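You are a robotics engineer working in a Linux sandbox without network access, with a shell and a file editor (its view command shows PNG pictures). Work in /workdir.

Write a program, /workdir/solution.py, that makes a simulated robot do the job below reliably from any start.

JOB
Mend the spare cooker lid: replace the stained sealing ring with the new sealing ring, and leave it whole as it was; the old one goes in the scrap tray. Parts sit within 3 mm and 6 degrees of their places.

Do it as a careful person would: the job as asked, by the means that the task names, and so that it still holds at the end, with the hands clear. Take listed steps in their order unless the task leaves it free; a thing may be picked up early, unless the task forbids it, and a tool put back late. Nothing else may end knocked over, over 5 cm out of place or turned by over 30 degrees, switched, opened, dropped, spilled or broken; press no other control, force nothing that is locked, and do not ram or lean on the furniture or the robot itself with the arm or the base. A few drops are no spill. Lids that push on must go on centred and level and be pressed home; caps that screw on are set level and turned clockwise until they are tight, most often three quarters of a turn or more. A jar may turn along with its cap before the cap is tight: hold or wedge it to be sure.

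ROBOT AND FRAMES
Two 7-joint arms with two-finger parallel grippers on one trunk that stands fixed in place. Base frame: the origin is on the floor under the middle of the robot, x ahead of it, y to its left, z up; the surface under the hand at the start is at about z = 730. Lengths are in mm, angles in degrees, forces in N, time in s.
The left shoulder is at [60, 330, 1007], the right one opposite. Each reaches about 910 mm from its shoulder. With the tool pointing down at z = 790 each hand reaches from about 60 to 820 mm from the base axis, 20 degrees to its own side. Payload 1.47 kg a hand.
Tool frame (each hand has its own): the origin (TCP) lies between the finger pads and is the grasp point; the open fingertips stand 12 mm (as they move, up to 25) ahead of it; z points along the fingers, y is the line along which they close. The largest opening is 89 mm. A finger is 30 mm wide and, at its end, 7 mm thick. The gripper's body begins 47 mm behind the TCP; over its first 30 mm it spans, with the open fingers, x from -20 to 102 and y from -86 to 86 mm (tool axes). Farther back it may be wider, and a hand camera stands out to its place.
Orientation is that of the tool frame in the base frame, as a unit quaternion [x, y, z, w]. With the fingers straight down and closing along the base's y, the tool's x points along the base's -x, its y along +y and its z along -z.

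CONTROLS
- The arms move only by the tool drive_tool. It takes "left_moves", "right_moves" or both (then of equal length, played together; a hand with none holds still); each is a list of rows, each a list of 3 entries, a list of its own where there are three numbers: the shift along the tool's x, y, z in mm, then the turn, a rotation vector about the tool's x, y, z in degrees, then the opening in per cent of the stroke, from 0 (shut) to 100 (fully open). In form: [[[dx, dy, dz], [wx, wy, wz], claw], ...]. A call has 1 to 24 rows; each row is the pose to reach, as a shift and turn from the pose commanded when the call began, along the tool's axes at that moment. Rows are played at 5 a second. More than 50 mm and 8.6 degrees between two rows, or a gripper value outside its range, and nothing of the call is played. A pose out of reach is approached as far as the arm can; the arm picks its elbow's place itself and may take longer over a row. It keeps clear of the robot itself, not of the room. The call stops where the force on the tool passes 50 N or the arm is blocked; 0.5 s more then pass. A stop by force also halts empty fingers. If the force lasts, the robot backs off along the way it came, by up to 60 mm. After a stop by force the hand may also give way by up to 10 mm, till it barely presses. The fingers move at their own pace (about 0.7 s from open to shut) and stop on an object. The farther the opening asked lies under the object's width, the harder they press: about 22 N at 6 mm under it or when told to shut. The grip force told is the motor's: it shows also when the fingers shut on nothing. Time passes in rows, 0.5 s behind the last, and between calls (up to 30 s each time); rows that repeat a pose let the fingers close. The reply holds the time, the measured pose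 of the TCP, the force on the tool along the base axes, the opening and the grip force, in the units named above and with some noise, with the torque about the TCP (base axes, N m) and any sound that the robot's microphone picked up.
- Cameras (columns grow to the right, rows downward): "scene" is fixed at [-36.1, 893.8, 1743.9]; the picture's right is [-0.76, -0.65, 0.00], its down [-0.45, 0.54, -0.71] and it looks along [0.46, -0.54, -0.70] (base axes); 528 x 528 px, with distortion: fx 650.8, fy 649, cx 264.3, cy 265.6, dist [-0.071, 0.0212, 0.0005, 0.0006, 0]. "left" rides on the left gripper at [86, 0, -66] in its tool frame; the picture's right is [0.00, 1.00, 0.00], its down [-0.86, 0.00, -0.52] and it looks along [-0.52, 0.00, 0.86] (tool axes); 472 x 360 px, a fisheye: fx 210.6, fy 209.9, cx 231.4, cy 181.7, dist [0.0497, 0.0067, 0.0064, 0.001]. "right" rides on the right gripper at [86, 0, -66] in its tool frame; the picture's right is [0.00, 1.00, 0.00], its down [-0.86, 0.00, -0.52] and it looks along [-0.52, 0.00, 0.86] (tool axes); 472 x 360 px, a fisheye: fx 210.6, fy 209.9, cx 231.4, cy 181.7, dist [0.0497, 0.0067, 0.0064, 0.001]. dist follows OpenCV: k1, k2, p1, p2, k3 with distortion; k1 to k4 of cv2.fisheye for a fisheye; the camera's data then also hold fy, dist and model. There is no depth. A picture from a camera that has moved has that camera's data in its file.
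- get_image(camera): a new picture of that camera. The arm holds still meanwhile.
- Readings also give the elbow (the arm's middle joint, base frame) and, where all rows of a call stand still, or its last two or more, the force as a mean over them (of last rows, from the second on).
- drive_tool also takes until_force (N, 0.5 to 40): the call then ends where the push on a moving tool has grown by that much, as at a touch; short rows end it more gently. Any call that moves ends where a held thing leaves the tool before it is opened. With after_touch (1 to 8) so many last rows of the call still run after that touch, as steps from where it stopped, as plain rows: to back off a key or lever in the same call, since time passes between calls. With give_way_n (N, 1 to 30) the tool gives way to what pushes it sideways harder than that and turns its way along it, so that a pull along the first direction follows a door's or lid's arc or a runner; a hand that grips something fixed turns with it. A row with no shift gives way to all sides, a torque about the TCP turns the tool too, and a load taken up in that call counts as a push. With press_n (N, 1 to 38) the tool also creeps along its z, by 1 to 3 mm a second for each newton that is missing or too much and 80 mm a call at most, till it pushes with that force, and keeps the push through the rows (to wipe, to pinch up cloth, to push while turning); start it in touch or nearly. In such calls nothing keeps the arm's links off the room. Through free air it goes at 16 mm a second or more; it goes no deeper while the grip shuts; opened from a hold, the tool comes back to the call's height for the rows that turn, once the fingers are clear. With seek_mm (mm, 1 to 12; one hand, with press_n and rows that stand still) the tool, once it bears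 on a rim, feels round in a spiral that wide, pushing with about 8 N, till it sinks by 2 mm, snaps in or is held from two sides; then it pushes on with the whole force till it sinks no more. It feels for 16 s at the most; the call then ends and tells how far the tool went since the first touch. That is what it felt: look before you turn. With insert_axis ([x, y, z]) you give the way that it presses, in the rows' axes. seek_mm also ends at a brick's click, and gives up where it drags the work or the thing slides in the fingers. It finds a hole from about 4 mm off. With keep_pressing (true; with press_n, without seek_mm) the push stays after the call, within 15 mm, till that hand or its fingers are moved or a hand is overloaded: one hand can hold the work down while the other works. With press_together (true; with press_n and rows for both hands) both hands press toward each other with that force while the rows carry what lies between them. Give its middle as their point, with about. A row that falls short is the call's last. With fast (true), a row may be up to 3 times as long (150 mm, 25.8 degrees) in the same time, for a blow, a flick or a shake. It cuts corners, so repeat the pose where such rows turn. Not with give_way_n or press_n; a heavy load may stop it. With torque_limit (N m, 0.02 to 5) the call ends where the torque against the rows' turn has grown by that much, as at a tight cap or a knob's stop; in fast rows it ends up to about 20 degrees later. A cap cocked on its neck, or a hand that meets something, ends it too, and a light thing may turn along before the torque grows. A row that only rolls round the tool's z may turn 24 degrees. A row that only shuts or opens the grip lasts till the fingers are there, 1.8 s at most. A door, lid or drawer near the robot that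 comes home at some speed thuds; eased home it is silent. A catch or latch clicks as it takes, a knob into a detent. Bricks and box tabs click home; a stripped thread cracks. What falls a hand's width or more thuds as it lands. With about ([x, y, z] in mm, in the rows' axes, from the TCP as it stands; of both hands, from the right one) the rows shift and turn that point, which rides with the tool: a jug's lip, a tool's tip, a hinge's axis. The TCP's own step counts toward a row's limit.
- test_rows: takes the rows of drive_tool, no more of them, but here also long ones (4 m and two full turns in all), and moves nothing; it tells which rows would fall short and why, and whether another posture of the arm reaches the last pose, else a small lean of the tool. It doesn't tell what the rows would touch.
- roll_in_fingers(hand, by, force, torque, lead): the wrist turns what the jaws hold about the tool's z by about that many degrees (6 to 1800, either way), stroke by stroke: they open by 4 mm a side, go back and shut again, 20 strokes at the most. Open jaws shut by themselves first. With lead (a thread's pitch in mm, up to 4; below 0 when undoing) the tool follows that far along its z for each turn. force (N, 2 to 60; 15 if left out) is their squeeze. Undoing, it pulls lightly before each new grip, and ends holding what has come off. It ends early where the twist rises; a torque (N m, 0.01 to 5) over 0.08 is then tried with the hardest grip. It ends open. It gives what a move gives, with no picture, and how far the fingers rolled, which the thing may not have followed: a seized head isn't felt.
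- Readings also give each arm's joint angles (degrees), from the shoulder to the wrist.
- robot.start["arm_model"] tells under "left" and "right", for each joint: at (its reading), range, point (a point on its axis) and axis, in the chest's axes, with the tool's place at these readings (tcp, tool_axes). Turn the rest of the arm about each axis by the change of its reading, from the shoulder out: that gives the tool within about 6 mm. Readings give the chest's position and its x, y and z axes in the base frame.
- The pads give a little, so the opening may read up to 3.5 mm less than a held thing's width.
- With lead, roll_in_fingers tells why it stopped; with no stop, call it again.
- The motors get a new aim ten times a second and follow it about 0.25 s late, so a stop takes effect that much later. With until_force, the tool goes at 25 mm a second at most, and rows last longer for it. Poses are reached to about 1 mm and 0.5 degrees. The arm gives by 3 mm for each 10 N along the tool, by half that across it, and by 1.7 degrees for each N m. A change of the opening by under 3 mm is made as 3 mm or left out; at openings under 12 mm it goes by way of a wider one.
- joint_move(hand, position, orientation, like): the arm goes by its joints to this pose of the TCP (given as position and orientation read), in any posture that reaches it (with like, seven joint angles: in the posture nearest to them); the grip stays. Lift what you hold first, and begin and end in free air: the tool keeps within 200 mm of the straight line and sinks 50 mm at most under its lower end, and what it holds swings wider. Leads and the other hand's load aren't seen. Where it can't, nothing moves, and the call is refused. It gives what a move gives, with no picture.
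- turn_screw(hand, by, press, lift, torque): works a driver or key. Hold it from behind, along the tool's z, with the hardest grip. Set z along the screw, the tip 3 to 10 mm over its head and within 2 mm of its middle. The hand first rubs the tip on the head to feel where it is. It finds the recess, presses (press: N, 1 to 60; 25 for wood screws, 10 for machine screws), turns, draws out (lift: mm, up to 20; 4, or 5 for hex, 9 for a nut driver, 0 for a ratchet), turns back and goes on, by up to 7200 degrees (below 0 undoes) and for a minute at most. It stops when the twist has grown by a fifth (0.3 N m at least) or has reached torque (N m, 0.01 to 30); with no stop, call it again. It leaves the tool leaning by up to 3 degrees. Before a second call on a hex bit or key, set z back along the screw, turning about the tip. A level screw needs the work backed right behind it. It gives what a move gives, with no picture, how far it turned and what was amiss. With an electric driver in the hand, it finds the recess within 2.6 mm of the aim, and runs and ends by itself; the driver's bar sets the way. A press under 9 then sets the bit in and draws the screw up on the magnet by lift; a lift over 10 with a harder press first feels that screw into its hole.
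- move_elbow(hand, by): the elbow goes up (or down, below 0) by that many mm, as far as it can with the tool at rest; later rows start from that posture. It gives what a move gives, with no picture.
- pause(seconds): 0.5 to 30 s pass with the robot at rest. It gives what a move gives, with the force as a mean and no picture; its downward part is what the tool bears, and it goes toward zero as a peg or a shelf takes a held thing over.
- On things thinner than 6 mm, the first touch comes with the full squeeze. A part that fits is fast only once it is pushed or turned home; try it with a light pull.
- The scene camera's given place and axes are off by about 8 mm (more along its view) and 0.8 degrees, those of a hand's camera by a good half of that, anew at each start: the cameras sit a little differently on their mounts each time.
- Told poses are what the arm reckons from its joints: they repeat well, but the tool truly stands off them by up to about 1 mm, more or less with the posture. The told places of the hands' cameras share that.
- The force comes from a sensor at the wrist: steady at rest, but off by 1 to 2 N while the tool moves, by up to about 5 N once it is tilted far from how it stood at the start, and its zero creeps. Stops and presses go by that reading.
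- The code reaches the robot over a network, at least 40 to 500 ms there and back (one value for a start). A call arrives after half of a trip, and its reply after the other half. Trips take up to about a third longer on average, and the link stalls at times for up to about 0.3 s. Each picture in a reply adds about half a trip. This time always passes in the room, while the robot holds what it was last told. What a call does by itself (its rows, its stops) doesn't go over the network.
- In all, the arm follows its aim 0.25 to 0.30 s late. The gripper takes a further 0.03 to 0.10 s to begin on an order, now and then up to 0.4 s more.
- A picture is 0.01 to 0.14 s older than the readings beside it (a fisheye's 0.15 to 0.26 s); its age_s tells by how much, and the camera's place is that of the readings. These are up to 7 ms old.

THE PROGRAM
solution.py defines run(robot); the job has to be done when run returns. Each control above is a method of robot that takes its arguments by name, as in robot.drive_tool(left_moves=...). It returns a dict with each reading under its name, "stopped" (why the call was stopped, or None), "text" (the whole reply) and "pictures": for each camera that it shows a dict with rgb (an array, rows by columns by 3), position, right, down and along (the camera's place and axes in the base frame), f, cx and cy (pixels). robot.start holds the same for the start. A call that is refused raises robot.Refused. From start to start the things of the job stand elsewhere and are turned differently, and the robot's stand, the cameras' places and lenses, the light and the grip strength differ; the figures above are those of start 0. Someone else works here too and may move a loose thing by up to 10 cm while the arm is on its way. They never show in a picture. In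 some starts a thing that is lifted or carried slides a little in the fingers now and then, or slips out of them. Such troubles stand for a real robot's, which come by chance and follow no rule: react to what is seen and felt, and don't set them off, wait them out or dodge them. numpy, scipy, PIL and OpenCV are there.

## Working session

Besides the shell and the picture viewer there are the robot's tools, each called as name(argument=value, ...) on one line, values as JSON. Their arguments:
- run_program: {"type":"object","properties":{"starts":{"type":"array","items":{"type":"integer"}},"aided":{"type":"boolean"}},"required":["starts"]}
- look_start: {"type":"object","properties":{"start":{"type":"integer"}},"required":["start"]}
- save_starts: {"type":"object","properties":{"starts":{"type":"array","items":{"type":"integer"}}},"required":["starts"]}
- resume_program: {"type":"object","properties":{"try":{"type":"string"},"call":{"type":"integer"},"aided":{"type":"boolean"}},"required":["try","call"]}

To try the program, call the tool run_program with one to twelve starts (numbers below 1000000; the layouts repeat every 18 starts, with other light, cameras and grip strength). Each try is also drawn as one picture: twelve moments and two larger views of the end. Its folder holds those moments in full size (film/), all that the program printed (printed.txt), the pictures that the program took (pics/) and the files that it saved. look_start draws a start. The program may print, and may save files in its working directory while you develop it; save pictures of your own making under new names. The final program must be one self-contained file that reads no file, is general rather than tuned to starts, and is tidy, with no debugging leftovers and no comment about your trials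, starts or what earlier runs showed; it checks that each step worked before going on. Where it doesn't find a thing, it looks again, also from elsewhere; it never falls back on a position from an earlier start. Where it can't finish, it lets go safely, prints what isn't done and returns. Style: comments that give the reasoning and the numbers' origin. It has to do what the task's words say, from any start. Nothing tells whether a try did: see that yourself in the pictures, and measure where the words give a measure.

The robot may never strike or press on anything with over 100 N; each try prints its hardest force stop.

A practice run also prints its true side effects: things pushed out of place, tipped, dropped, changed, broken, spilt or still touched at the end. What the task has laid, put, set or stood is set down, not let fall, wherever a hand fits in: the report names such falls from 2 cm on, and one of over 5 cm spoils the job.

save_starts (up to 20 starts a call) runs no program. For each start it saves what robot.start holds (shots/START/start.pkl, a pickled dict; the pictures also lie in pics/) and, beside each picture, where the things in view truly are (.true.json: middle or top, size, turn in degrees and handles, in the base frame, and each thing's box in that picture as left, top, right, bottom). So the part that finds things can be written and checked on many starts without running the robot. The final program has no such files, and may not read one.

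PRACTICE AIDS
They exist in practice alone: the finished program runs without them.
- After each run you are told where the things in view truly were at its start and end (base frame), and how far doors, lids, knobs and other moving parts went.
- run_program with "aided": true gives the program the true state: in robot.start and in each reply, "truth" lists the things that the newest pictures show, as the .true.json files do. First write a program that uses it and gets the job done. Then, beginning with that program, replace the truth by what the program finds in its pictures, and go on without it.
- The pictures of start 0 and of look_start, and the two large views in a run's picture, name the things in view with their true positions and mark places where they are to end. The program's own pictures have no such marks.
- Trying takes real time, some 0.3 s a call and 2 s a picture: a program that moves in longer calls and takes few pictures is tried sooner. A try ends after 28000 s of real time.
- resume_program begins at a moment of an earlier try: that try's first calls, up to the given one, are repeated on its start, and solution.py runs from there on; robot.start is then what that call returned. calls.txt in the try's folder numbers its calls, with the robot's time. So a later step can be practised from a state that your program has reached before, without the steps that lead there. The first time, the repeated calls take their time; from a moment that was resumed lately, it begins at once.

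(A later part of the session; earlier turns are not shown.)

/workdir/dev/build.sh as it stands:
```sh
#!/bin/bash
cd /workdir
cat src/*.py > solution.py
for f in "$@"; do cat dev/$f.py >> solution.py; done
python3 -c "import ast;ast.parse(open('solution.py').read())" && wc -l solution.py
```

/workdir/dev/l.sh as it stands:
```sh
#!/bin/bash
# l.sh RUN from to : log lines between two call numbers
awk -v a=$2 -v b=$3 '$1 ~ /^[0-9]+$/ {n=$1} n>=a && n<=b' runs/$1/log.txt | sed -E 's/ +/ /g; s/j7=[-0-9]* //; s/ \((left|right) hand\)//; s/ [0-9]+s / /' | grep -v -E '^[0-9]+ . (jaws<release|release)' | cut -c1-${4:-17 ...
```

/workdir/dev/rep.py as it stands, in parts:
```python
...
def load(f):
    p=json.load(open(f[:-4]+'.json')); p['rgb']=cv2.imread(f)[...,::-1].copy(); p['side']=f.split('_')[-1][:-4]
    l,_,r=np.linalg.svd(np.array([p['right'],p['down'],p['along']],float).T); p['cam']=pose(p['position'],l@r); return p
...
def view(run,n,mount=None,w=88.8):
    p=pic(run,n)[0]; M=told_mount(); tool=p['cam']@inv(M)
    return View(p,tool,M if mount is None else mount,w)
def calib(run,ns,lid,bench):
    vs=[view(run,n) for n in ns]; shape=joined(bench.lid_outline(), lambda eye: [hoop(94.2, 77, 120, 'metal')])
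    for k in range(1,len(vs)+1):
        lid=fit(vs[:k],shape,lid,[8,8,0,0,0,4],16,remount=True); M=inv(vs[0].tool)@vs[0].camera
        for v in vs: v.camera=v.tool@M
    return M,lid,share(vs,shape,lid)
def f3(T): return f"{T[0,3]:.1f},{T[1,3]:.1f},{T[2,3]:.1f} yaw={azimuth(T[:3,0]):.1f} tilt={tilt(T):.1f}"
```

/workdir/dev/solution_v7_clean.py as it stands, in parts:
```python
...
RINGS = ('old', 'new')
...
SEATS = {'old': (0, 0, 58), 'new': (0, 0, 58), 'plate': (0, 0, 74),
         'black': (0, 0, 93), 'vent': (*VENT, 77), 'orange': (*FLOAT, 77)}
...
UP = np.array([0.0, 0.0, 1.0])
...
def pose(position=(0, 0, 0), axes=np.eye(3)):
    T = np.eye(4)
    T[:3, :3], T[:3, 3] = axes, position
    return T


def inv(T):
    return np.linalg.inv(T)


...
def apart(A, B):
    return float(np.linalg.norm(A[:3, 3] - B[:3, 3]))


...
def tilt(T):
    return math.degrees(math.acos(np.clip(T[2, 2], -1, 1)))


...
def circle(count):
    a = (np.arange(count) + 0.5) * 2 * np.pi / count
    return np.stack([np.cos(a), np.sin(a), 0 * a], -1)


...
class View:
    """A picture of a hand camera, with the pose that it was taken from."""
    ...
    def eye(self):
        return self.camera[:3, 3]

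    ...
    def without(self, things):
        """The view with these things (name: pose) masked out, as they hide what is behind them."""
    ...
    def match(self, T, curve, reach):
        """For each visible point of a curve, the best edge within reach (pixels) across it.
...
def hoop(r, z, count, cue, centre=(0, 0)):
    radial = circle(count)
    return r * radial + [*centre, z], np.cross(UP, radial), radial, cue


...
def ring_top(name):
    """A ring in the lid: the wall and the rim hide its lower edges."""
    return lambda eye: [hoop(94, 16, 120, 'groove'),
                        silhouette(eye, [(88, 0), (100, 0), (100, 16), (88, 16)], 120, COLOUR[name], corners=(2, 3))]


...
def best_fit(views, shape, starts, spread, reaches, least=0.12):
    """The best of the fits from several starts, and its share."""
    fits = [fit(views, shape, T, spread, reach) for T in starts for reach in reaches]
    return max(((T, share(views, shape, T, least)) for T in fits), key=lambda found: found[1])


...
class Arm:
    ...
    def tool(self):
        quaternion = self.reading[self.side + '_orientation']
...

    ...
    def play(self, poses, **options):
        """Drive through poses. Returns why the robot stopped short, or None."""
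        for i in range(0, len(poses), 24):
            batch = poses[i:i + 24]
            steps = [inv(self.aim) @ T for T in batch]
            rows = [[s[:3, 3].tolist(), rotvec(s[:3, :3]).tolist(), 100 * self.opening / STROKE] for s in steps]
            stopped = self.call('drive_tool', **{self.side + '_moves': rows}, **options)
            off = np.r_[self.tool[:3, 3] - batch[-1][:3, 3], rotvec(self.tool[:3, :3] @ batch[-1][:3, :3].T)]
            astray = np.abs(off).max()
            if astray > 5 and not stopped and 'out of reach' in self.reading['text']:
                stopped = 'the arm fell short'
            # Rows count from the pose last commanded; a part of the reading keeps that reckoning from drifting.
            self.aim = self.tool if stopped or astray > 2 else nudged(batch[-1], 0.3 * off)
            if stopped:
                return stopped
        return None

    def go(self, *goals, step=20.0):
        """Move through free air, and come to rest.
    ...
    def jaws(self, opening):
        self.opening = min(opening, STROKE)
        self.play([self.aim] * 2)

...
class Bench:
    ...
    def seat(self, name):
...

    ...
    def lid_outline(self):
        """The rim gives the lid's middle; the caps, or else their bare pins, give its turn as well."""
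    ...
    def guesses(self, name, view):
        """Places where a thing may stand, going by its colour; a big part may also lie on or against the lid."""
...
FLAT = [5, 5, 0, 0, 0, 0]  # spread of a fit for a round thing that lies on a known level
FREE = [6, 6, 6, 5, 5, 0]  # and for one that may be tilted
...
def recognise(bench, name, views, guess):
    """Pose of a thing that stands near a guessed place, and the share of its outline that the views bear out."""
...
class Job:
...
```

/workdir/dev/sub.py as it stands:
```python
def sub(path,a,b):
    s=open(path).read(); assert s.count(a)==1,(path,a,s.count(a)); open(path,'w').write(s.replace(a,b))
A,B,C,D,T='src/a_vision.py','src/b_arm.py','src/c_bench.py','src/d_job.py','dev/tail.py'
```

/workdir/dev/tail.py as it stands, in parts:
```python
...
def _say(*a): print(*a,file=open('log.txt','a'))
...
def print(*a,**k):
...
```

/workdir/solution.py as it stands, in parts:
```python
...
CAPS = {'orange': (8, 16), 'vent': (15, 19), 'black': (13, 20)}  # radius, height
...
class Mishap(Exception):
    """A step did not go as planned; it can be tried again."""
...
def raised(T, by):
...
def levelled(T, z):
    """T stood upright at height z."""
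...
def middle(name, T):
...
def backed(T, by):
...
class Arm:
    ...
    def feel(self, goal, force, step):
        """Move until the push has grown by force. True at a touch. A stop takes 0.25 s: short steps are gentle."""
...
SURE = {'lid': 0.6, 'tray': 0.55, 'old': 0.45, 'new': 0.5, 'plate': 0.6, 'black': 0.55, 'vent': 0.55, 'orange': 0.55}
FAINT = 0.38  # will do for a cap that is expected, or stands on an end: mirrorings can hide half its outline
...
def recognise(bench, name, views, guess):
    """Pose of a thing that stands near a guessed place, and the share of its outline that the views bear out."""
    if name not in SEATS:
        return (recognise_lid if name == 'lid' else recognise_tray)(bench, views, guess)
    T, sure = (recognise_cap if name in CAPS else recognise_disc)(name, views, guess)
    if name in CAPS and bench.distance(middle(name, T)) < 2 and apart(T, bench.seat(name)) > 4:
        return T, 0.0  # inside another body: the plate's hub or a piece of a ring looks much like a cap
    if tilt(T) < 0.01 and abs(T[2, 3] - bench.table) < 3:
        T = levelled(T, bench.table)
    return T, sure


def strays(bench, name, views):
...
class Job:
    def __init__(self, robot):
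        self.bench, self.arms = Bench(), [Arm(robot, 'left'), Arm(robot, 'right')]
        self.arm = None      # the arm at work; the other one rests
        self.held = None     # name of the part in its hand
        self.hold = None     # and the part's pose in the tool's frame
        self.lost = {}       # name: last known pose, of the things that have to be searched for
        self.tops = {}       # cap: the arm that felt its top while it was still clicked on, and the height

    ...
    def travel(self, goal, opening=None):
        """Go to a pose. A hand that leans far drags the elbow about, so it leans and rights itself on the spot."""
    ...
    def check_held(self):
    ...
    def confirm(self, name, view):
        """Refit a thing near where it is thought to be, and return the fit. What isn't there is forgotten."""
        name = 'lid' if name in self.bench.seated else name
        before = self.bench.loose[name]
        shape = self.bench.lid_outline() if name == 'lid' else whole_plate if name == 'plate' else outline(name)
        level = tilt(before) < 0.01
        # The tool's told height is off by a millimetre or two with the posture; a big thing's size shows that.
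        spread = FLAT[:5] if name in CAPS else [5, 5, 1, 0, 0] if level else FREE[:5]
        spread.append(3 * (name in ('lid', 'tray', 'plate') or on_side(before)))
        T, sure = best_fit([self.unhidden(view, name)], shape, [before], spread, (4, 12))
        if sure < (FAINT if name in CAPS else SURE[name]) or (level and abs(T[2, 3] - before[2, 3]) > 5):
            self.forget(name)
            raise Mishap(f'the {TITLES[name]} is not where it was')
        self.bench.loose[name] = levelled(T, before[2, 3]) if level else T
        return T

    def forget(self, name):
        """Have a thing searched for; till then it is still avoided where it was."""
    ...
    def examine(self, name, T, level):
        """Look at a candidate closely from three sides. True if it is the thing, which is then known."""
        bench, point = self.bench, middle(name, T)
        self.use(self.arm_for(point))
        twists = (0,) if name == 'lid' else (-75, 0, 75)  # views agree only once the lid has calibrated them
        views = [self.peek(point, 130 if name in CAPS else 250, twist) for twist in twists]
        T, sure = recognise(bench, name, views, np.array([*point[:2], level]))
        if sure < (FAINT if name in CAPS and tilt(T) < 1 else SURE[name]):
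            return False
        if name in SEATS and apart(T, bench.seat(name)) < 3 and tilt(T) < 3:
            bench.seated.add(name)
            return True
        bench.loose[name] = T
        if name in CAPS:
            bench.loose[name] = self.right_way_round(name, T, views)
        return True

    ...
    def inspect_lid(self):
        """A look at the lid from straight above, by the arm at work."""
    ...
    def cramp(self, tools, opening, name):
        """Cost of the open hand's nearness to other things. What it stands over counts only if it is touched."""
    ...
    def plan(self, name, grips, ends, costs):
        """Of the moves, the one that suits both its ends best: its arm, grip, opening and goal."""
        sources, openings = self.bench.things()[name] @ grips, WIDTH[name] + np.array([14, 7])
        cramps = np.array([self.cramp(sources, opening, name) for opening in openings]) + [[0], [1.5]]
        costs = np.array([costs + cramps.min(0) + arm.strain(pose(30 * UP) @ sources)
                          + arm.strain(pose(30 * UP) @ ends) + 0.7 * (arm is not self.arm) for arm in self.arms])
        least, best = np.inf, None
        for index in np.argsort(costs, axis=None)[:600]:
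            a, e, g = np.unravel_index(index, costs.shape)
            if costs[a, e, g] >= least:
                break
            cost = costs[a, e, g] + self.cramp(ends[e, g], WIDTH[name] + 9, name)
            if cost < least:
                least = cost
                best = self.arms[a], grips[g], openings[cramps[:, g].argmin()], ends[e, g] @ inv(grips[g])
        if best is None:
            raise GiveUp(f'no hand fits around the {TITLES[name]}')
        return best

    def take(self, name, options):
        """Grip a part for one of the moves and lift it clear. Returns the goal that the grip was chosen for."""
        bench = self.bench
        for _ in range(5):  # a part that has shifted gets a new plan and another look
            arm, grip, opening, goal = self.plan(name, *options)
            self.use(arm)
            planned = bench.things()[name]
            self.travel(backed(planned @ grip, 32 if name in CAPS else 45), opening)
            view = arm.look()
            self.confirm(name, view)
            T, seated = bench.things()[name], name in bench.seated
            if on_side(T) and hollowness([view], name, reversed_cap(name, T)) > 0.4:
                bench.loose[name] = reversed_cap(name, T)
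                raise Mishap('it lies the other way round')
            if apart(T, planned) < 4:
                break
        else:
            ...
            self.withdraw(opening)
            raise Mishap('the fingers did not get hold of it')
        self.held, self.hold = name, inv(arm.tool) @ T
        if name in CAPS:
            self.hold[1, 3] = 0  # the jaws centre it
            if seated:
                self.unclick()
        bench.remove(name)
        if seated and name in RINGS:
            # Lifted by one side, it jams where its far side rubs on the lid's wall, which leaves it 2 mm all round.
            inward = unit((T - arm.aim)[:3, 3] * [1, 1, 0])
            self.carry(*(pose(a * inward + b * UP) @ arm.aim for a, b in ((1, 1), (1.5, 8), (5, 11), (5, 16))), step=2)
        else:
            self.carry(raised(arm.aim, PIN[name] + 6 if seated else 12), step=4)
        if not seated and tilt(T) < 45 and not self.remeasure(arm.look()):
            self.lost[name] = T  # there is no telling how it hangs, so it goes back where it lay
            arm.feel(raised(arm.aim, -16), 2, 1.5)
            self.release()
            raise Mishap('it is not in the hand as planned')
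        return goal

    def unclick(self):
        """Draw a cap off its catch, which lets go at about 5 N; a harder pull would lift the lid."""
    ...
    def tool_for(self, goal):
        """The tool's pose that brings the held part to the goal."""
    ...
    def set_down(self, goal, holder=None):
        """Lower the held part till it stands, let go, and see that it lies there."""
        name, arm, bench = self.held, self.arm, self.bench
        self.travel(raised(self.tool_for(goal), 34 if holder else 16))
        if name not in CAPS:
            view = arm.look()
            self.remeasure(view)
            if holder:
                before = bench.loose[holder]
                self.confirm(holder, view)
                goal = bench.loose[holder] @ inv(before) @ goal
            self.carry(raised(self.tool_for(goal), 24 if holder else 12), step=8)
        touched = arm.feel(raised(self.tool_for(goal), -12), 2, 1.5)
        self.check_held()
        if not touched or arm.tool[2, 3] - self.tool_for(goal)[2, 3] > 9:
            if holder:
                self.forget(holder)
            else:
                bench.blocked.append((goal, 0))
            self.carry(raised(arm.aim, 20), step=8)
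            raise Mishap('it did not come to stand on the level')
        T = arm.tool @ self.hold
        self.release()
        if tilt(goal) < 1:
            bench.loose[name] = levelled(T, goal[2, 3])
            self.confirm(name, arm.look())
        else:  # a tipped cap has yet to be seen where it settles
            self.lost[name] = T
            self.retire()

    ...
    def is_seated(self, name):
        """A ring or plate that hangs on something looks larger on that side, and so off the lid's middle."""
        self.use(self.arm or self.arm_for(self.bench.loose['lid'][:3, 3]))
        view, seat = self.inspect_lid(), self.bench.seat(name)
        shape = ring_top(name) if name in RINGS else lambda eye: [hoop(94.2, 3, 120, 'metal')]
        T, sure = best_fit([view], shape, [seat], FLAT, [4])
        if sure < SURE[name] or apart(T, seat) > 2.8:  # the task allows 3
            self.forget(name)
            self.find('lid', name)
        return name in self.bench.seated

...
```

```bash
cd /workdir; cat > dev/r2.py <<'E'
exec(open('/workdir/dev/rep.py').read())
import pickle
R='037_start1328'; b=Bench()
M,lid,q=calib(R,[25,28,32,35,39],pose([550,-10,730]),b)
b.loose['lid']=lid; b.seated=set(); seat=b.seat('old')
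def rel(T,seat): return f"d={np.round(T[:3,3]-seat[:3,3],1)} tilt={tilt(T):.1f}"
for ns in ((151,),(153,),(139,),(142,144,146),(207,209,212)):
    vs=[view(R,n,M) for n in ns]
    L,_=best_fit(vs,b.lid_outline(),[lid],[5,5,1,0,0,3],(4,12)); S=L@pose(SEATS['old'])
    for nm,sp in (('flat',FLAT),('z',[5,5,5,0,0,0]),('free',FREE)):
        T,s=best_fit(vs,ring_top('old'),[S],sp,[4]); print(ns,nm,rel(T,S),f'{s:.2f}')
print('seated ones')
for f in sorted(glob.glob('runs/034_*/*peek_inspect_lid.pkl')):
    d=pickle.load(open(f,'rb'))
    k='plate' if 'plate' in d['seated'] else 'new' if 'new' in d['seated'] else None
    if not k: continue
    v=View(d['pictures'][d['side']],pose(d['p'],d['R']),d['mount'],d['w']); b.seated=d['seated']
    L,_=best_fit([v],b.lid_outline(),[d['things']['lid']],[5,5,1,0,0,3],(4,12)); S=L@pose(SEATS[k])
    shape=ring_top(k) if k in RINGS else (lambda eye: [hoop(94.2, 3, 120, 'metal')])
    o=[]
    for nm,sp in (('flat',FLAT),('z',[5,5,5,0,0,0]),('free',FREE)):
        T,s=best_fit([v],shape,[S],sp,[4]); o.append(f'{rel(T,S)} {s:.2f}')
    print(f[14:20],k,' | '.join(o))
E
python3 dev/r2.py
```

```text
(151,) flat d=[ 0.7 -2.8  0. ] tilt=0.0 0.72
(151,) z d=[ 0.8 -2.9  1.7] tilt=0.0 0.73
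(151,) free d=[ 1.2 -3.3  1.9] tilt=2.3 0.88
(153,) flat d=[ 0.8 -2.7  0. ] tilt=0.0 0.65
(153,) z d=[ 0.9 -2.7  2. ] tilt=0.0 0.75
(153,) free d=[ 1.2 -3.2  2. ] tilt=2.2 0.88
(139,) flat d=[ 0.5 -2.8  0. ] tilt=0.0 0.70
(139,) z d=[ 0.9 -2.9  1.8] tilt=0.0 0.75
(139,) free d=[ 1.2 -3.3  1.8] tilt=2.0 0.86
(142, 144, 146) flat d=[ 1.  -3.1  0. ] tilt=0.0 0.75
(142, 144, 146) z d=[ 0.9 -2.7  1.6] tilt=0.0 0.84
(142, 144, 146) free d=[ 1.1 -3.3  1.5] tilt=1.8 0.92
(207, 209, 212) flat d=[ 1.2 -2.8  0. ] tilt=0.0 0.58
(207, 209, 212) z d=[ 0.9 -2.6  1.7] tilt=0.0 0.67
(207, 209, 212) free d=[ 1.1 -3.2  2. ] tilt=2.2 0.82
seated ones
56/141 new d=[0.8 0.1 0. ] tilt=0.0 0.87 | d=[ 0.7  0.2 -0.7] tilt=0.0 0.98 | d=[ 0.8 -0.1 -0.8] tilt=0.5 0.99
56/147 new d=[0.8 0.2 0. ] tilt=0.0 0.95 | d=[ 0.8  0.2 -0.6] tilt=0.0 0.97 | d=[ 0.8  0.  -0.6] tilt=0.4 0.97
56/164 plate d=[0.5 0.5 0. ] tilt=0.0 0.71 | d=[ 0.6  0.5 -0.4] tilt=0.0 0.73 | d=[ 0.5 -0.  -0.1] tilt=0.8 0.74
57/143 new d=[-0.2 -0.4  0. ] tilt=0.0 0.87 | d=[-0.2 -0.3 -0.8] tilt=0.0 0.98 | d=[-0.4 -0.5 -0.7] tilt=0.4 0.98
57/145 new d=[-0.2 -0.4  0. ] tilt=0.0 0.88 | d=[-0.2 -0.3 -0.8] tilt=0.0 0.98 | d=[-0.4 -0.5 -0.7] tilt=0.4 0.98
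57/162 plate d=[0.2 0.1 0. ] tilt=0.0 0.73 | d=[ 0.2  0.  -0.2] tilt=0.0 0.71 | d=[ 0.2 -1.4  0.1] tilt=2.5 0.92
58/140 new d=[ 0.  -0.4  0. ] tilt=0.0 0.88 | d=[-0.  -0.3 -0.7] tilt=0.0 0.99 | d=[-0.1 -0.5 -0.7] tilt=0.4 0.98
58/142 new d=[ 0.1 -0.4  0. ] tilt=0.0 0.89 | d=[ 0.1 -0.3 -0.6] tilt=0.0 1.00 | d=[-0.  -0.5 -0.6] tilt=0.3 0.99
58/159 plate d=[ 0.7 -0.2  0. ] tilt=0.0 0.81 | d=[ 0.7 -0.2 -0.2] tilt=0.0 0.78 | d=[ 0.6 -0.5 -0.2] tilt=0.4 0.79
59/140 new d=[ 0.2 -0.5  0. ] tilt=0.0 0.85 | d=[ 0.1 -0.4 -0.6] tilt=0.0 0.98 | d=[ 0.  -0.6 -0.6] tilt=0.3 0.97
59/142 new d=[ 0.2 -0.4  0. ] tilt=0.0 0.89 | d=[ 0.2 -0.4 -0.6] tilt=0.0 0.97 | d=[ 0.  -0.5 -0.6] tilt=0.3 0.97
59/169 new d=[ 0.2 -0.1  0. ] tilt=0.0 0.98 | d=[ 0.2 -0.1 -0.4] tilt=0.0 0.98 | d=[ 0.3 -0.2 -0.4] tilt=0.2 0.98
59/186 plate d=[0.8 0.3 0. ] tilt=0.0 0.81 | d=[ 0.8  0.3 -0. ] tilt=0.0 0.82 | d=[0.7 0.1 0. ] tilt=0.3 0.79
60/142 new d=[ 0.5 -0.5  0. ] tilt=0.0 0.85 | d=[ 0.5 -0.4 -0.6] tilt=0.0 0.98 | d=[ 0.4 -0.5 -0.6] tilt=0.2 0.96
60/144 new d=[ 0.5 -0.5  0. ] tilt=0.0 0.87 | d=[ 0.5 -0.4 -0.6] tilt=0.0 0.98 | d=[ 0.4 -0.5 -0.5] tilt=0.2 0.97
60/161 plate d=[0.2 0.3 0. ] tilt=0.0 0.71 | d=[-0.1  0.5  0.7] tilt=0.0 0.88 | d=[ 0.6 -0.6  0. ] tilt=1.7 0.91
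61/302 new d=[-0.4 -0.9  0. ] tilt=0.0 0.88 | d=[-0.4 -0.8 -0.7] tilt=0.0 0.98 | d=[-0.6 -0.8 -0.6] tilt=0.3 0.96
61/304 new d=[-0.5 -0.9  0. ] tilt=0.0 0.88 | d=[-0.5 -0.8 -0.7] tilt=0.0 0.98 | d=[-0.7 -0.9 -0.5] tilt=0.4 0.98
61/331 new d=[-0.4 -0.6  0. ] tilt=0.0 0.96 | d=[-0.4 -0.6 -0.5] tilt=0.0 0.98 | d=[-0.4 -0.7 -0.4] tilt=0.3 0.98
61/348 plate d=[1.  0.4 0. ] tilt=0.0 0.99 | d=[ 1.   0.4 -0.3] tilt=0.0 1.00 | d=[ 0.7  0.3 -0.1] tilt=0.5 1.00
62/144 new d=[-0.  -0.2  0. ] tilt=0.0 0.88 | d=[-0.  -0.1 -0.7] tilt=0.0 0.99 | d=[-0.2 -0.1 -0.6] tilt=0.2 1.00
62/146 new d=[-0.1 -0.2  0. ] tilt=0.0 0.86 | d=[-0.1 -0.1 -0.8] tilt=0.0 0.99 | d=[-0.2 -0.2 -0.7] tilt=0.2 0.99
62/163 plate d=[ 0.  -0.4  0. ] tilt=0.0 0.66 | d=[-0.4 -0.2  1.1] tilt=0.0 0.81 | d=[ 0.2 -1.5  0.3] tilt=2.2 0.87
63/136 new d=[ 0.  -0.1  0. ] tilt=0.0 0.97 | d=[-0.  -0.1 -0.5] tilt=0.0 0.99 | d=[-0.  -0.3 -0.4] tilt=0.3 0.99
63/138 new d=[-0.  -0.2  0. ] tilt=0.0 0.97 | d=[-0.1 -0.1 -0.4] tilt=0.0 0.99 | d=[-0.  -0.3 -0.4] tilt=0.3 0.99
63/155 plate d=[ 0.8 -0.   0. ] tilt=0.0 0.92 | d=[ 0.8 -0.  -0.1] tilt=0.0 0.91 | d=[ 0.6 -0.3  0. ] tilt=0.5 0.92
64/168 new d=[-0.1  0.1  0. ] tilt=0.0 0.85 | d=[-0.2  0.3 -0.7] tilt=0.0 0.99 | d=[-0.4  0.1 -0.6] tilt=0.4 0.99
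64/170 new d=[-0.1  0.1  0. ] tilt=0.0 0.85 | d=[-0.1  0.2 -0.7] tilt=0.0 1.00 | d=[-0.4  0.  -0.6] tilt=0.5 0.97
64/187 plate d=[0.6 0.4 0. ] tilt=0.0 0.75 | d=[ 0.7  0.3 -0.3] tilt=0.0 0.75 | d=[ 0.  -1.4  0.5] tilt=3.0 0.81
65/148 new d=[-0.7 -0.   0. ] tilt=0.0 0.87 | d=[-0.8  0.1 -0.6] tilt=0.0 0.97 | d=[-1.  -0.  -0.6] tilt=0.3 0.95
65/150 new d=[-0.7  0.   0. ] tilt=0.0 0.88 | d=[-0.8  0.2 -0.6] tilt=0.0 0.98 | d=[-0.9  0.  -0.6] tilt=0.4 0.96
65/167 plate d=[ 0.3 -0.4  0. ] tilt=0.0 0.90 | d=[ 0.3 -0.4 -0.2] tilt=0.0 0.88 | d=[ 0.2 -0.6 -0.2] tilt=0.3 0.89
66/145 new d=[-0.5 -0.4  0. ] tilt=0.0 0.92 | d=[-0.5 -0.3 -0.8] tilt=0.0 0.98 | d=[-0.6 -0.4 -0.7] tilt=0.3 0.99
66/147 new d=[-0.5 -0.3  0. ] tilt=0.0 0.92 | d=[-0.5 -0.2 -0.7] tilt=0.0 0.98 | d=[-0.6 -0.3 -0.6] tilt=0.2 0.97
66/164 plate d=[0.1 0.3 0. ] tilt=0.0 0.72 | d=[ 0.2  0.3 -0.2] tilt=0.0 0.71 | d=[-0.1 -1.1  0.5] tilt=2.7 0.88
67/138 new d=[-0.6 -0.6  0. ] tilt=0.0 0.89 | d=[-0.5 -0.6 -0.9] tilt=0.0 0.99 | d=[-0.8 -0.7 -0.7] tilt=0.5 0.96
67/140 new d=[-0.7 -0.6  0. ] tilt=0.0 0.88 | d=[-0.6 -0.6 -0.9] tilt=0.0 0.97 | d=[-0.8 -0.7 -0.7] tilt=0.5 0.97
67/157 plate d=[0.7 0.2 0. ] tilt=0.0 0.66 | d=[ 0.8 -0.  -0.6] tilt=0.0 0.68 | d=[ 0.2 -2.   0.4] tilt=3.5 0.83
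```

```bash
cd /workdir; python3 - <<'E'
import re,glob,collections,numpy as np
Q=collections.defaultdict(list)
for d in sorted(glob.glob('runs/027_*')+glob.glob('runs/034_*')+glob.glob('runs/038_*')):
    ctx=''; part=''
    for line in open(d+'/log.txt'):
        w=line.split()
        if len(w)>2 and w[1]=='pic': ctx=w[2].split('<')[0]+('<'+w[2].split('<')[1] if w[2].startswith('peek') else '')
        if w and w[0]=='plan': part=w[1]
        m=re.match(r'\s+(confirm|hold|seated) (\w+) (?:True |False )?q=([\d.]+)',line)
        if m: Q[m[1],m[2],ctx,part if m[2]=='lid' and not ctx.startswith('peek') else ''].append(float(m[3]))
for k,v in sorted(Q.items()):
    v=np.sort(v)
    if v[0]<0.78: print(k,len(v),v[:4],np.median(v))
E
sed -n 38,85p runs/037_start1329/calls.txt | tr '\n' ';' | sed 's/drive_tool/d/g'; ls runs/037_start1329/pics/*.png | sed 's/.*\///' | head -32 | tr '\n' ' '
```

```text
('confirm', 'lid', 'fit_on', 'new') 26 [0.7  0.7  0.73 0.73] 0.87
('confirm', 'lid', 'take', 'old') 26 [0.68 0.69 0.73 0.73] 0.83
('confirm', 'old', 'peek<take_stock', '') 14 [0.77 0.79 0.79 0.79] 0.8
('confirm', 'old', 'set_down', '') 26 [0.62 0.63 0.64 0.66] 0.695
('confirm', 'vent', 'set_down', '') 26 [0.64 0.67 0.69 0.69] 0.76
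('confirm', 'vent', 'take', '') 30 [0.55 0.6  0.62 0.66] 0.75
('hold', 'new', 'fit_on', '') 26 [0.68 0.69 0.73 0.73] 0.75
('hold', 'new', 'take', '') 29 [0.66 0.67 0.67 0.69] 0.76
('hold', 'old', 'set_down', '') 26 [0.59 0.61 0.61 0.62] 0.6799999999999999
('hold', 'orange', 'fit_on', '') 26 [0.57 0.63 0.64 0.69] 0.89
('hold', 'orange', 'take', '') 26 [0.67 0.8  0.81 0.85] 0.95
('hold', 'vent', 'fit_on', '') 27 [0.53 0.55 0.61 0.63] 0.79
('hold', 'vent', 'take', '') 27 [0.67 0.67 0.69 0.69] 0.85
('seated', 'plate', 'peek<examine', '') 1 [0.54] 0.54
('seated', 'plate', 'peek<inspect_lid', '') 25 [0.65 0.66 0.67 0.68] 0.73
38 77.8 s d;39 79.1 s d;40 81.5 s d;41 88.8 s d;42 90.3 s d;43 92.8 s d;44 94.8 s d;45 96.4 s d;46 96.5 s get_image;47 97.8 s d;48 100.3 s d;49 101.6 s d;50 103.8 s d;51 105.5 s d;52 111.2 s d;53 112.1 s d;54 114.1 s d;55 115.6 s d;56 117.8 s d;57 119.8 s d;58 121.4 s d;59 124.2 s d;60 126.2 s d;61 127.7 s d;62 132.8 s d;63 135.0 s d;64 136.5 s d;65 142.4 s d;66 144.2 s d;67 146.2 s d;68 147.5 s d;69 149.0 s d;70 150.3 s d;71 150.5 s get_image;72 153.6 s d;73 153.7 s get_image;74 156.5 s d;75 158.2 s d;76 158.4 s get_image;77 160.9 s d;78 162.8 s d;79 163.0 s get_image;80 165.6 s d;81 167.3 s d;82 167.5 s get_image;83 170.8 s d;84 172.9 s d;85 174.4 s d;000_left.png 000_right.png 000_scene.png 006_left.png 009_left.png 018_right.png 021_right.png 023_right.png 026_right.png 028_right.png 035_left.png 039_left.png 041_left.png 044_left.png 046_left.png 060_left.png 092_left.png 094_left.png 097_left.png 101_left.png 105_left.png 113_left.png 127_left.png 134_left.png 147_left.png 150_left.png 157_left.png 164_left.png 173_right.png 181_right.png 187_right.png 194_left.png 
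```

```bash
cd /workdir; dev/l.sh 038_start1329 44 62 200
```

```text
44 l hop<travel p=745.1,48.6,863.4 f=0.2,-0.5,0.0 w=0.0 t=16 ey=247 sp=15 
45 l hop<travel p=726.0,55.6,870.4 f=0.6,-0.1,0.2 w=30.1 t=16 ey=251 sp=15 
46 pic take<take_off 
 confirm lid q=0.93 err=-0.1,0.7,0.2 dyaw=0.2 tilt=0.0/0
47 l take<take_off p=728.4,54.8,860.6 f=-0.1,0.1,0.1 w=30.1 t=16 ey=249 sp=15 
48 l feel<take p=734.3,53.2,839.6 f=-0.2,0.4,0.3 w=30.1 t=16 ey=246 sp=14 
49 l jaws<take p=734.4,53.0,839.8 f=0.0,-0.3,0.3 w=16.0 t=16 ey=247 sp=15 plate:700,91,814/-90/0 orange:740,51,815/-89/0
50 l unclick<take p=734.6,52.9,845.6 f=0.0,-0.3,-0.1 w=16.0 t=16 ey=247 sp=15 heard: pop black:700,91,833/-90/0 vent:700,147,817/-90/0 orange:741,51,821/-89/0 old:700,91,796/-90/0 lid:700,91,787/-90/0
51 l take<take_off p=734.4,53.2,862.1 f=0.3,0.0,-0.2 w=16.0 t=16 ey=248 sp=15 orange:740,51,838/-89/0
52 l hop<travel p=524.0,206.3,779.3 f=-0.2,0.1,0.0 w=16.0 t=16 ey=307 sp=8 orange:530,204,755/-89/0
53 l hop<travel p=523.9,206.5,779.5 f=-0.4,0.1,-0.1 w=16.0 t=16 ey=308 sp=9 
54 l feel<set_down p=524.1,207.1,762.4 f=-0.1,0.2,0.5 w=16.0 t=16 ey=305 sp=9 row 14: TOUCH orange:530,205,738/-89/0
55 l jaws<withdraw p=524.1,207.1,762.4 f=-0.2,0.2,0.4 w=24.3 t=16 ey=305 sp=9 
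56 l withdraw<release p=520.3,208.3,775.7 f=0.2,-0.2,0.1 w=24.3 t=16 ey=308 sp=9 
57 l withdraw<release p=515.0,210.2,794.6 f=0.1,-0.2,-0.1 w=24.3 t=16 ey=311 sp=7 
58 pic set_down<take_off 
 confirm orange q=0.98 err=0.1,0.3,0.1 dyaw=-0.8 tilt=0.0/0
59 l hop<travel p=700.1,146.5,864.2 f=0.1,0.0,0.3 w=0.0 t=0 ey=275 sp=13 
60 l feel_top<take_off p=700.0,146.5,857.0 f=-0.1,-0.1,0.3 w=0.0 t=0 ey=275 sp=13 
61 l feel<feel_top p=699.8,146.4,850.9 f=0.1,-0.3,0.4 w=0.0 t=0 ey=275 sp=14 row 9: TOUCH 
 top vent 826.10 
 plan vent left twist=6>9 lean=0 open=44 to=455,195,730
62 l hop<travel p=699.4,146.1,862.6 f=0.3,-0.4,0.2 w=0.0 t=0 ey=275 sp=13 
```

```bash
cd /workdir; python3 - <<'E'
import cv2,numpy as np,glob
ims=[]
for n in (60,92,97):
    f=f'runs/037_start1329/pics/{n:03d}_left.png'
    im=cv2.resize(cv2.imread(f)[90:290,130:330],None,fx=2,fy=2,interpolation=cv2.INTER_CUBIC); cv2.putText(im,str(n),(5,20),0,0.6,(0,255,255),2); ims.append(im)
row=[]
for f in ('04_118s','05_150s'):
    im=cv2.imread(f'runs/037_start1329/film/{f}.png'); s=im.shape[0]/200
    c=im[int(100*s):int(140*s),int(90*s):int(150*s)]; row.append(cv2.resize(c,(600,400),interpolation=cv2.INTER_CUBIC))
cv2.imwrite('v/f1329.png',np.vstack([np.hstack(ims),np.hstack(row)]))
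E
cat > dev/r3.py <<'E'
exec(open('/workdir/dev/rep.py').read())
R='037_start1329'; b=Bench()
M,lid,q=calib(R,[35,39,41,44,46],pose([700,90,730]),b); print(M[:3,3],f3(lid),q); b.loose['lid']=lid; b.seated-={'orange'}
v=view(R,92,M,25); print('tool',f3(v.tool))
vs=[view(R,n,M) for n in (97,101,105)]
for g in b.guesses('orange',view(R,94,M))[:1]:
    T,s=recognise(b,'orange',vs,g); print(f3(T),s); print(inv(v.tool@pose([0,0,34]))@T)
E
python3 dev/r3.py; awk '$1>=52 && $1<=57' runs/038_start1329/calls.txt
```

```text
[ 90.80442797   2.69346391 -76.57434791] 699.7,89.4,730.0 yaw=0.2 tilt=0.0 0.9206586045405488
tool 495.7,268.9,804.4 yaw=-19.8 tilt=164.1
497.9,268.5,730.0 yaw=-0.0 tilt=0.0 0.93030376923772
[[ 9.05233025e-01 -3.25180489e-01  2.73515666e-01 -1.82014201e+01]
 [-3.37425742e-01 -9.41349062e-01 -2.41091333e-03 -2.06428071e-01]
 [ 2.58257698e-01 -9.01087884e-02 -9.61864527e-01  3.81689137e+01]
 [ 0.00000000e+00  0.00000000e+00  0.00000000e+00  1.00000000e+00]]
52 110.5 s drive_tool
53 111.4 s drive_tool
54 114.8 s drive_tool
55 116.2 s drive_tool
56 117.7 s drive_tool
57 119.0 s drive_tool
```

View /workdir/v/f1329.png

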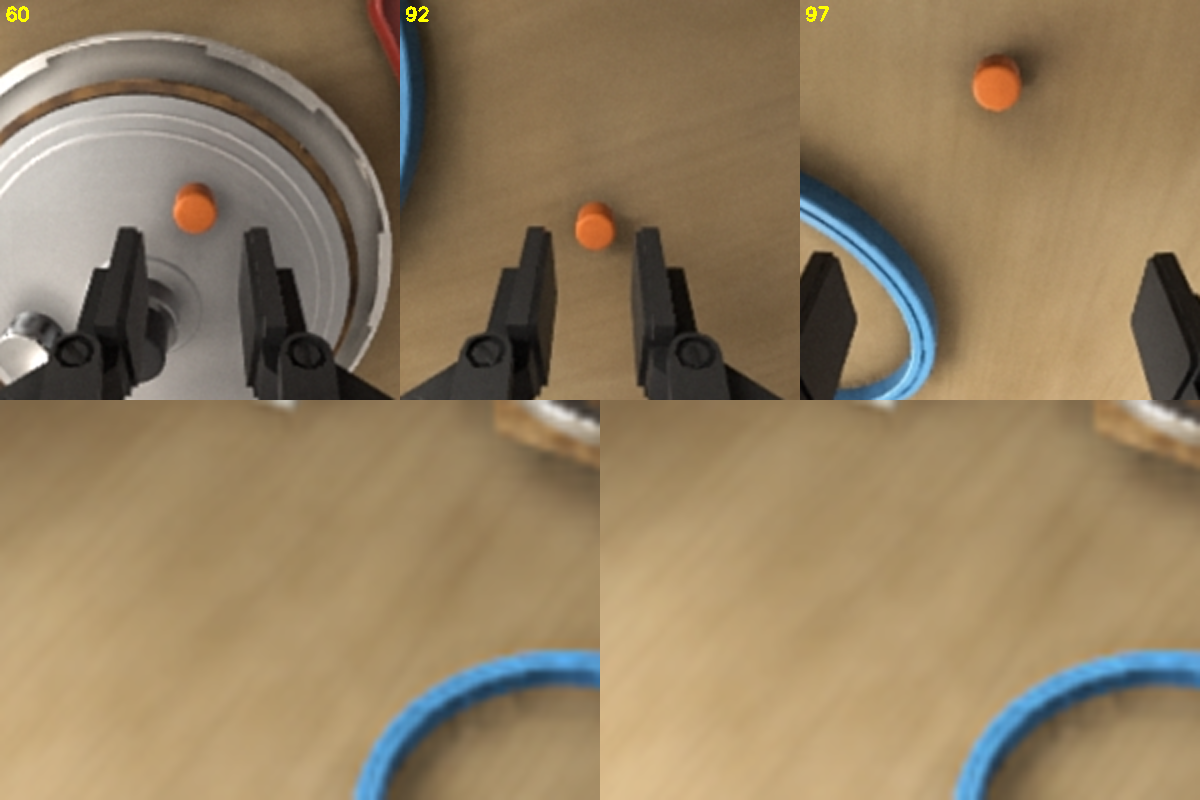

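```bash
cd /workdir; cat > dev/r4.py <<'E'
exec(open('/workdir/dev/rep.py').read())
import pickle, collections
from multiprocessing import Pool
cv2.setNumThreads(1)
_o=outline
def mk(margin):
    def outl(name):
        if name!='lid': return _o(name)
        def lid(eye):
            points, along, out, cue = hoop(120.2, 65, 160, 'metal')
            top = ((eye - points) * out).sum(1) < 15
            top &= np.linalg.norm((points + (eye - points) * 9 / (eye[2] - 65))[:, :2], axis=1) > margin
            return [(points[top], along[top], out[top], cue)]
        return lid
    return outl
def one(f):
    global outline
    d=pickle.load(open(f,'rb')); L=d['things'].get('lid')
    if L is None or d['held']=='plate': return None
    v=View(d['pictures'][d['side']],pose(d['p'],d['R']),d['mount'],d['w'])
    if np.linalg.norm((v.tool-L)[:2,3])>125 or v.tool[2,3]-L[2,3]>190 or v.tool[2,3]-L[2,3]<90: return None
    b=Bench(); b.loose={'lid':L}; b.seated=d['seated']
    if d['held']: v=v.without({d['held']:v.tool@d['hold']})
    key=(f.split('/')[-1][4:8],d['held'] or '',len(d['seated'])); r=[]
    rng=np.random.default_rng(1)
    for m in (0,108):
        outline=mk(m)
        T,s=best_fit([v],b.lid_outline(),[L],[5,5,1,0,0,3],(4,12)); w=0
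        for k in range(4):
            S=pose(circle(12)[rng.integers(12)]*rng.uniform(15,60))@L
            U,q=best_fit([v],b.lid_outline(),[S],[5,5,1,0,0,3],(4,12))
            if apart(U,T)>3: w=max(w,q)
        r+=[s,w,T]
    return key,r[0],r[3],r[1],r[4],apart(r[2],r[5])
fs=sorted(glob.glob('runs/034_*/*_take_*.pkl')+glob.glob('runs/034_*/*_fit_on_put_on.pkl'))
with Pool(8) as p: res=[x for x in p.map(one,fs) if x]
G=collections.defaultdict(list)
for k,*x in res: G[k].append(x)
for k,x in sorted(G.items()):
    x=np.array(x); print(k,len(x),'right min %.2f -> %.2f  wrong max %.2f -> %.2f  shift %.2f'%(x[:,0].min(),x[:,1].min(),x[:,2].max(),x[:,3].max(),x[:,4].max()))
R='037_start1328'; b=Bench()
M,lid,q=calib(R,[25,28,32,35,39],pose([550,-10,730]),b); b.loose['lid']=lid; b.seated={'old'}
for m in (0,104,108,110):
    outline=mk(m)
    print(m,[round(best_fit([view(R,n,M,26)],b.lid_outline(),[lid],[5,5,1,0,0,3],(4,12))[1],2) for n in (130,149,155)])
E
python3 dev/r4.py
```

```text
('fit_', 'black', 2) 12 right min 0.86 -> 0.86  wrong max 0.34 -> 0.24  shift 0.00
('fit_', 'new', 0) 12 right min 0.70 -> 0.70  wrong max 0.39 -> 0.40  shift 0.22
('fit_', 'orange', 4) 12 right min 0.89 -> 0.89  wrong max 0.34 -> 0.32  shift 0.06
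('fit_', 'vent', 3) 12 right min 0.87 -> 0.87  wrong max 0.30 -> 0.26  shift 0.18
('peek', '', 5) 12 right min 0.89 -> 0.89  wrong max 0.18 -> 0.15  shift 0.00
('take', '', 1) 12 right min 0.73 -> 0.71  wrong max 0.36 -> 0.43  shift 0.65
('take', '', 2) 12 right min 0.92 -> 0.91  wrong max 0.40 -> 0.28  shift 0.09
('take', '', 3) 13 right min 0.87 -> 0.87  wrong max 0.33 -> 0.27  shift 0.03
('take', '', 4) 12 right min 0.84 -> 0.82  wrong max 0.32 -> 0.37  shift 0.15
('take', '', 5) 12 right min 0.90 -> 0.90  wrong max 0.31 -> 0.28  shift 0.04
0 [0.73, 0.58, 0.59]
104 [0.74, 0.64, 0.65]
108 [0.73, 0.69, 0.68]
110 [0.75, 0.73, 0.7]
```

```bash
cd /workdir; cp -r src dev/src_v8; python3 - <<'E'
exec(open('dev/sub.py').read())
# 1. a ring near its seat is judged by its top
sub(D,'''    if tilt(T) < 0.01 and abs(T[2, 3] - bench.table) < 3:
        T = levelled(T, bench.table)
    return T, sure

''','''    if near_groove(bench, name, T):
        return best_fit(views, ring_top(name), [T], FREE, [4])
    if tilt(T) < 0.01 and abs(T[2, 3] - bench.table) < 3:
        T = levelled(T, bench.table)
    return T, sure


def near_groove(bench, name, T):
    """Whether this is a ring that sits round the lid's wall, or rides on it."""
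    return name in RINGS and apart(T, bench.seat(name)) < 12


def sits(bench, name, T):
    """Whether a part is on its seat. The task allows 3; a ring with one side on the lid's wall leans by 2."""
    return name in SEATS and apart(T, bench.seat(name)) < 2.8 and tilt(T) < (1.2 if name in RINGS else 3)

''')
sub(D,'''        if name in SEATS and apart(T, bench.seat(name)) < 3 and tilt(T) < 3:
''','''        if sits(bench, name, T):
''')
sub(D,'''        """A ring or plate that hangs on something looks larger on that side, and so off the lid's middle."""
''','''        """Seen from above, a ring shows its lean; a plate that hangs on something looks off the lid's middle."""
''')
sub(D,'''        view, seat = self.inspect_lid(), self.bench.seat(name)
        shape = ring_top(name) if name in RINGS else lambda eye: [hoop(94.2, 3, 120, 'metal')]
        T, sure = best_fit([view], shape, [seat], FLAT, [4])
        if sure < SURE[name] or apart(T, seat) > 2.8:  # the task allows 3
''','''        view = self.inspect_lid()
        shape, spread = (ring_top(name), FREE) if name in RINGS else (lambda eye: [hoop(94.2, 3, 120, 'metal')], FLAT)
        T, sure = best_fit([view], shape, [self.bench.seat(name)], spread, [4])
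        if sure < SURE[name] or not sits(self.bench, name, T):
''')
sub(D,"        if seated and name in RINGS:\n","        if near_groove(bench, name, T):\n")
# 2. the bar for the lid from close by
sub(D,'''        if sure < (FAINT if name in CAPS else SURE[name]) or (level and abs(T[2, 3] - before[2, 3]) > 5):
''','''        bar = FAINT if name in CAPS else SURE[name] - 0.1 * (name == 'lid')  # from low down, a ring hides its rim
        if sure < bar or (level and abs(T[2, 3] - before[2, 3]) > 5):
''')
# 3. another side after a failed look or grip
sub(D,'''        self.tops = {}       # cap:''','''        self.tried = []      # tool poses that were tried since a part was last taken
        self.tops = {}       # cap:''')
sub(D,'''        cramps = np.array([self.cramp(sources, opening, name) for opening in openings]) + [[0], [1.5]]
''','''        cramps = np.array([self.cramp(sources, opening, name) for opening in openings]) + [[0], [1.5]]
        for T in self.tried:  # a look or a grip that failed is tried again from another side
            cramps += 1.5 * (sources[:, :3, 0] @ T[:3, 0] > math.cos(math.radians(25)))
''')
sub(D,'''            self.travel(backed(planned @ grip, 32 if name in CAPS else 45), opening)
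''','''            self.tried.append(planned @ grip)
            self.travel(backed(planned @ grip, 32 if name in CAPS else 45), opening)
''')
sub(D,'''            raise Mishap('it is not in the hand as planned')
        return goal
''','''            raise Mishap('it is not in the hand as planned')
        self.tried.clear()
        return goal
''')
# 4. a cap that slid down
sub(D,'''        touched = arm.feel(raised(self.tool_for(goal), -12), 2, 1.5)
        self.check_held()
        if not touched or arm.tool[2, 3] - self.tool_for(goal)[2, 3] > 9:
            if holder:
                self.forget(holder)
            else:
                bench.blocked.append((goal, 0))
''','''        touched = arm.feel(raised(self.tool_for(goal), -20), 2, 1.5)
        self.check_held()
        early = arm.tool[2, 3] - self.tool_for(goal)[2, 3]
        if not touched or early > 9:
            if holder:
                self.forget(holder)
            else:  # something lies there, or the part has slid down in the fingers: the next try allows for both
                bench.blocked.append((goal, 0))
                self.hold = inv(arm.tool) @ raised(arm.tool @ self.hold, -early * (name in CAPS))
''')
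E
dev/build.sh; awk 'length>120' solution.py; cat > dev/r5.py <<'E'
exec(open('/workdir/dev/rep.py').read())
R='037_start1328'; b=Bench()
M,lid,q=calib(R,[25,28,32,35,39],pose([550,-10,730]),b); b.loose['lid']=lid; b.seated=set()
v=view(R,139,M)
c=sorted([(*recognise(b,'old',[v],g)[::-1],g[2]) for g in b.guesses('old',v)],key=lambda e:-e[0])
for s,T,l in c[:3]: print('cand',f3(T),round(s,2),l)
T,s=recognise(b,'old',[view(R,n,M) for n in (142,144,146)],np.array([*c[0][1][:2,3],c[0][2]])); print(f3(T),s,sits(b,'old',T))
for n in (149,155):
    U,s=best_fit([view(R,n,M,26)],outline('old'),[T],FREE,(4,12)); print(n,f3(U),s)
E
python3 dev/r5.py; grep -B12 -A2 "seated plate.*q=0.54" runs/0{27,34,38}_*/log.txt | cut -c1-150 | grep -v -E "hop<|jaws|withdraw"; cat dev/bd.sh dev/drop.py
```

```text
1586 solution.py
cand 551.2,-12.4,789.5 yaw=0.0 tilt=2.1 0.86 765.0
cand 551.2,-12.4,789.6 yaw=0.9 tilt=2.1 0.84 730.0
cand 550.9,-12.7,789.9 yaw=-0.0 tilt=2.5 0.69 788.0
551.2,-12.6,789.4 yaw=0.0 tilt=1.8 0.9136819383794138 False
149 551.3,-13.1,790.3 yaw=0.0 tilt=1.5 0.6905770753901489
155 551.1,-13.3,790.3 yaw=0.0 tilt=1.5 0.7299267613528833
runs/027_start38/log.txt-   recognise plate 1 q=0.41 err=-316.9,254.6,18.0 dyaw=22.9 tilt=12.8/0
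runs/027_start38/log.txt-   recognise plate 1 q=0.67 err=13.6,10.5,-0.8 dyaw=-19.2 tilt=30.9/0
runs/027_start38/log.txt-   recognise plate 1 q=0.37 err=-239.3,200.5,57.6 dyaw=127.9 tilt=18.9/0
runs/027_start38/log.txt-   recognise plate 1 q=0.64 err=16.9,13.3,34.5 dyaw=-15.0 tilt=7.2/0
runs/027_start38/log.txt-   recognise plate 1 q=0.79 err=-0.7,-0.0,-1.8 dyaw=0.0 tilt=0.0/0
runs/027_start38/log.txt-185 pic peek<examine<search  
runs/027_start38/log.txt-187 pic peek<examine<search  
runs/027_start38/log.txt-189 pic peek<examine<search  
runs/027_start38/log.txt-   recognise plate 3 q=0.84 err=-0.6,-0.2,-2.0 dyaw=0.0 tilt=0.0/0
runs/027_start38/log.txt:   seated plate True q=0.54 2.4,-0.4,15.4
runs/027_start38/log.txt-   plan black right twist=-9>15 lean=0 open=40 to=649,-60,823
#!/bin/bash
# bd.sh "('a','b')" prob max
cd /workdir; dev/build.sh tail drop; sed -i "s/__PARTS__/$1/; s/__P__/$2/; s/__MAX__/$3/" solution.py

# ---- deliberate drops, to try the recovery
import random as _rnd, zlib as _z
_R=[None]; _DONE=set(); _op=Arm.play
_PARTS=__PARTS__; _P=__P__; _MAX=__MAX__
def _stack():
    f=_sys._getframe(1); n=[]
    while f: n.append(f.f_code.co_name); f=f.f_back
    return n
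def _play(s,poses,**o):
    J=_J[0]; st=_stack()
    if _R[0] is None: _R[0]=_rnd.Random(_z.crc32(s.robot.start['pictures']['left']['rgb'].tobytes()))
    if J.held in _PARTS and 'travel' in st and len(poses)>8 and len(_DONE)<_MAX:
        key=(J.held,'put_on' in st)
        if key not in _DONE and key not in _SKIP:
            if _R[0].random()<_P:
                _DONE.add(key); k=int(_R[0].uniform(.05,.85)*len(poses))+1
                _op(s,poses[:k]); s.opening=WIDTH[J.held]+10
                _op(s,[s.aim]); s.opening=0; _op(s,[s.aim]*3)
                _say('>> DROPPED',key,_f(s.tool[:3,3],0)); _print('DROPPED',key)
                return 'the held thing left the tool'
            _SKIP.add(key)
    return _op(s,poses,**o)
_SKIP=set(); Arm.play=_play
```

```bash
cd /workdir; cat > dev/ride.py <<'E'

# ---- rings left riding on the wall, caps lower in the hand than thought
import random as _rnd, zlib as _z
_R=[None]; _DONE=set()
def _stack():
    f=_sys._getframe(1); n=[]
    while f: n.append(f.f_code.co_name); f=f.f_back
    return n
def _r(s):
    if _R[0] is None: _R[0]=_rnd.Random(_z.crc32(s.arms[0].robot.start['pictures']['left']['rgb'].tobytes()))
    return _R[0]
def _off(J):
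    a=_r(J).uniform(0,6.28); return _r(J).uniform(3,7)*np.array([math.cos(a),math.sin(a),0])
_osd=Job.set_down
def _sd(J,goal,holder=None):
    if J.held=='old' and 'old' not in _DONE:
        _DONE.add('old'); a=J.arm; d=_off(J); T=pose(J.bench.seat('old')[:3,3]+d+11*UP,(a.aim@J.hold)[:3,:3])
        a.go(raised(J.tool_for(T),4),J.tool_for(T),step=3); a.jaws(22); a.go(backed(a.aim,20),step=5); a.jaws(0)
        _say('>> DROPPED old',_f(d)); J.check_held()
    if J.held in CAPS and 'cap' not in _DONE and _r(J).random()<0.5:
        _DONE.add('cap'); J.hold=inv(J.arm.tool)@raised(J.arm.tool@J.hold,12); _say('>> SLID',J.held)
    return _osd(J,goal,holder)
Job.set_down=_sd
_of=Arm.feel
def _feel(a,goal,force,step):
    J=_J[0]; st=_stack()
    if J.held=='new' and 'fit_on' in st and 'take' not in st and 'new' not in _DONE:
        _DONE.add('new'); d=_off(J); a.go(pose(d)@a.aim,step=3); goal=pose(d)@goal
        if _r(J).random()<0.5:
            a.jaws(22); a.go(backed(a.aim,20),step=5); a.jaws(0); _say('>> DROPPED new',_f(d)); J.check_held()
        _say('>> SHIFTED new',_f(d))
    return _of(a,goal,force,step)
Arm.feel=_feel
E
dev/build.sh tail ride
```

```text
1697 solution.py
```

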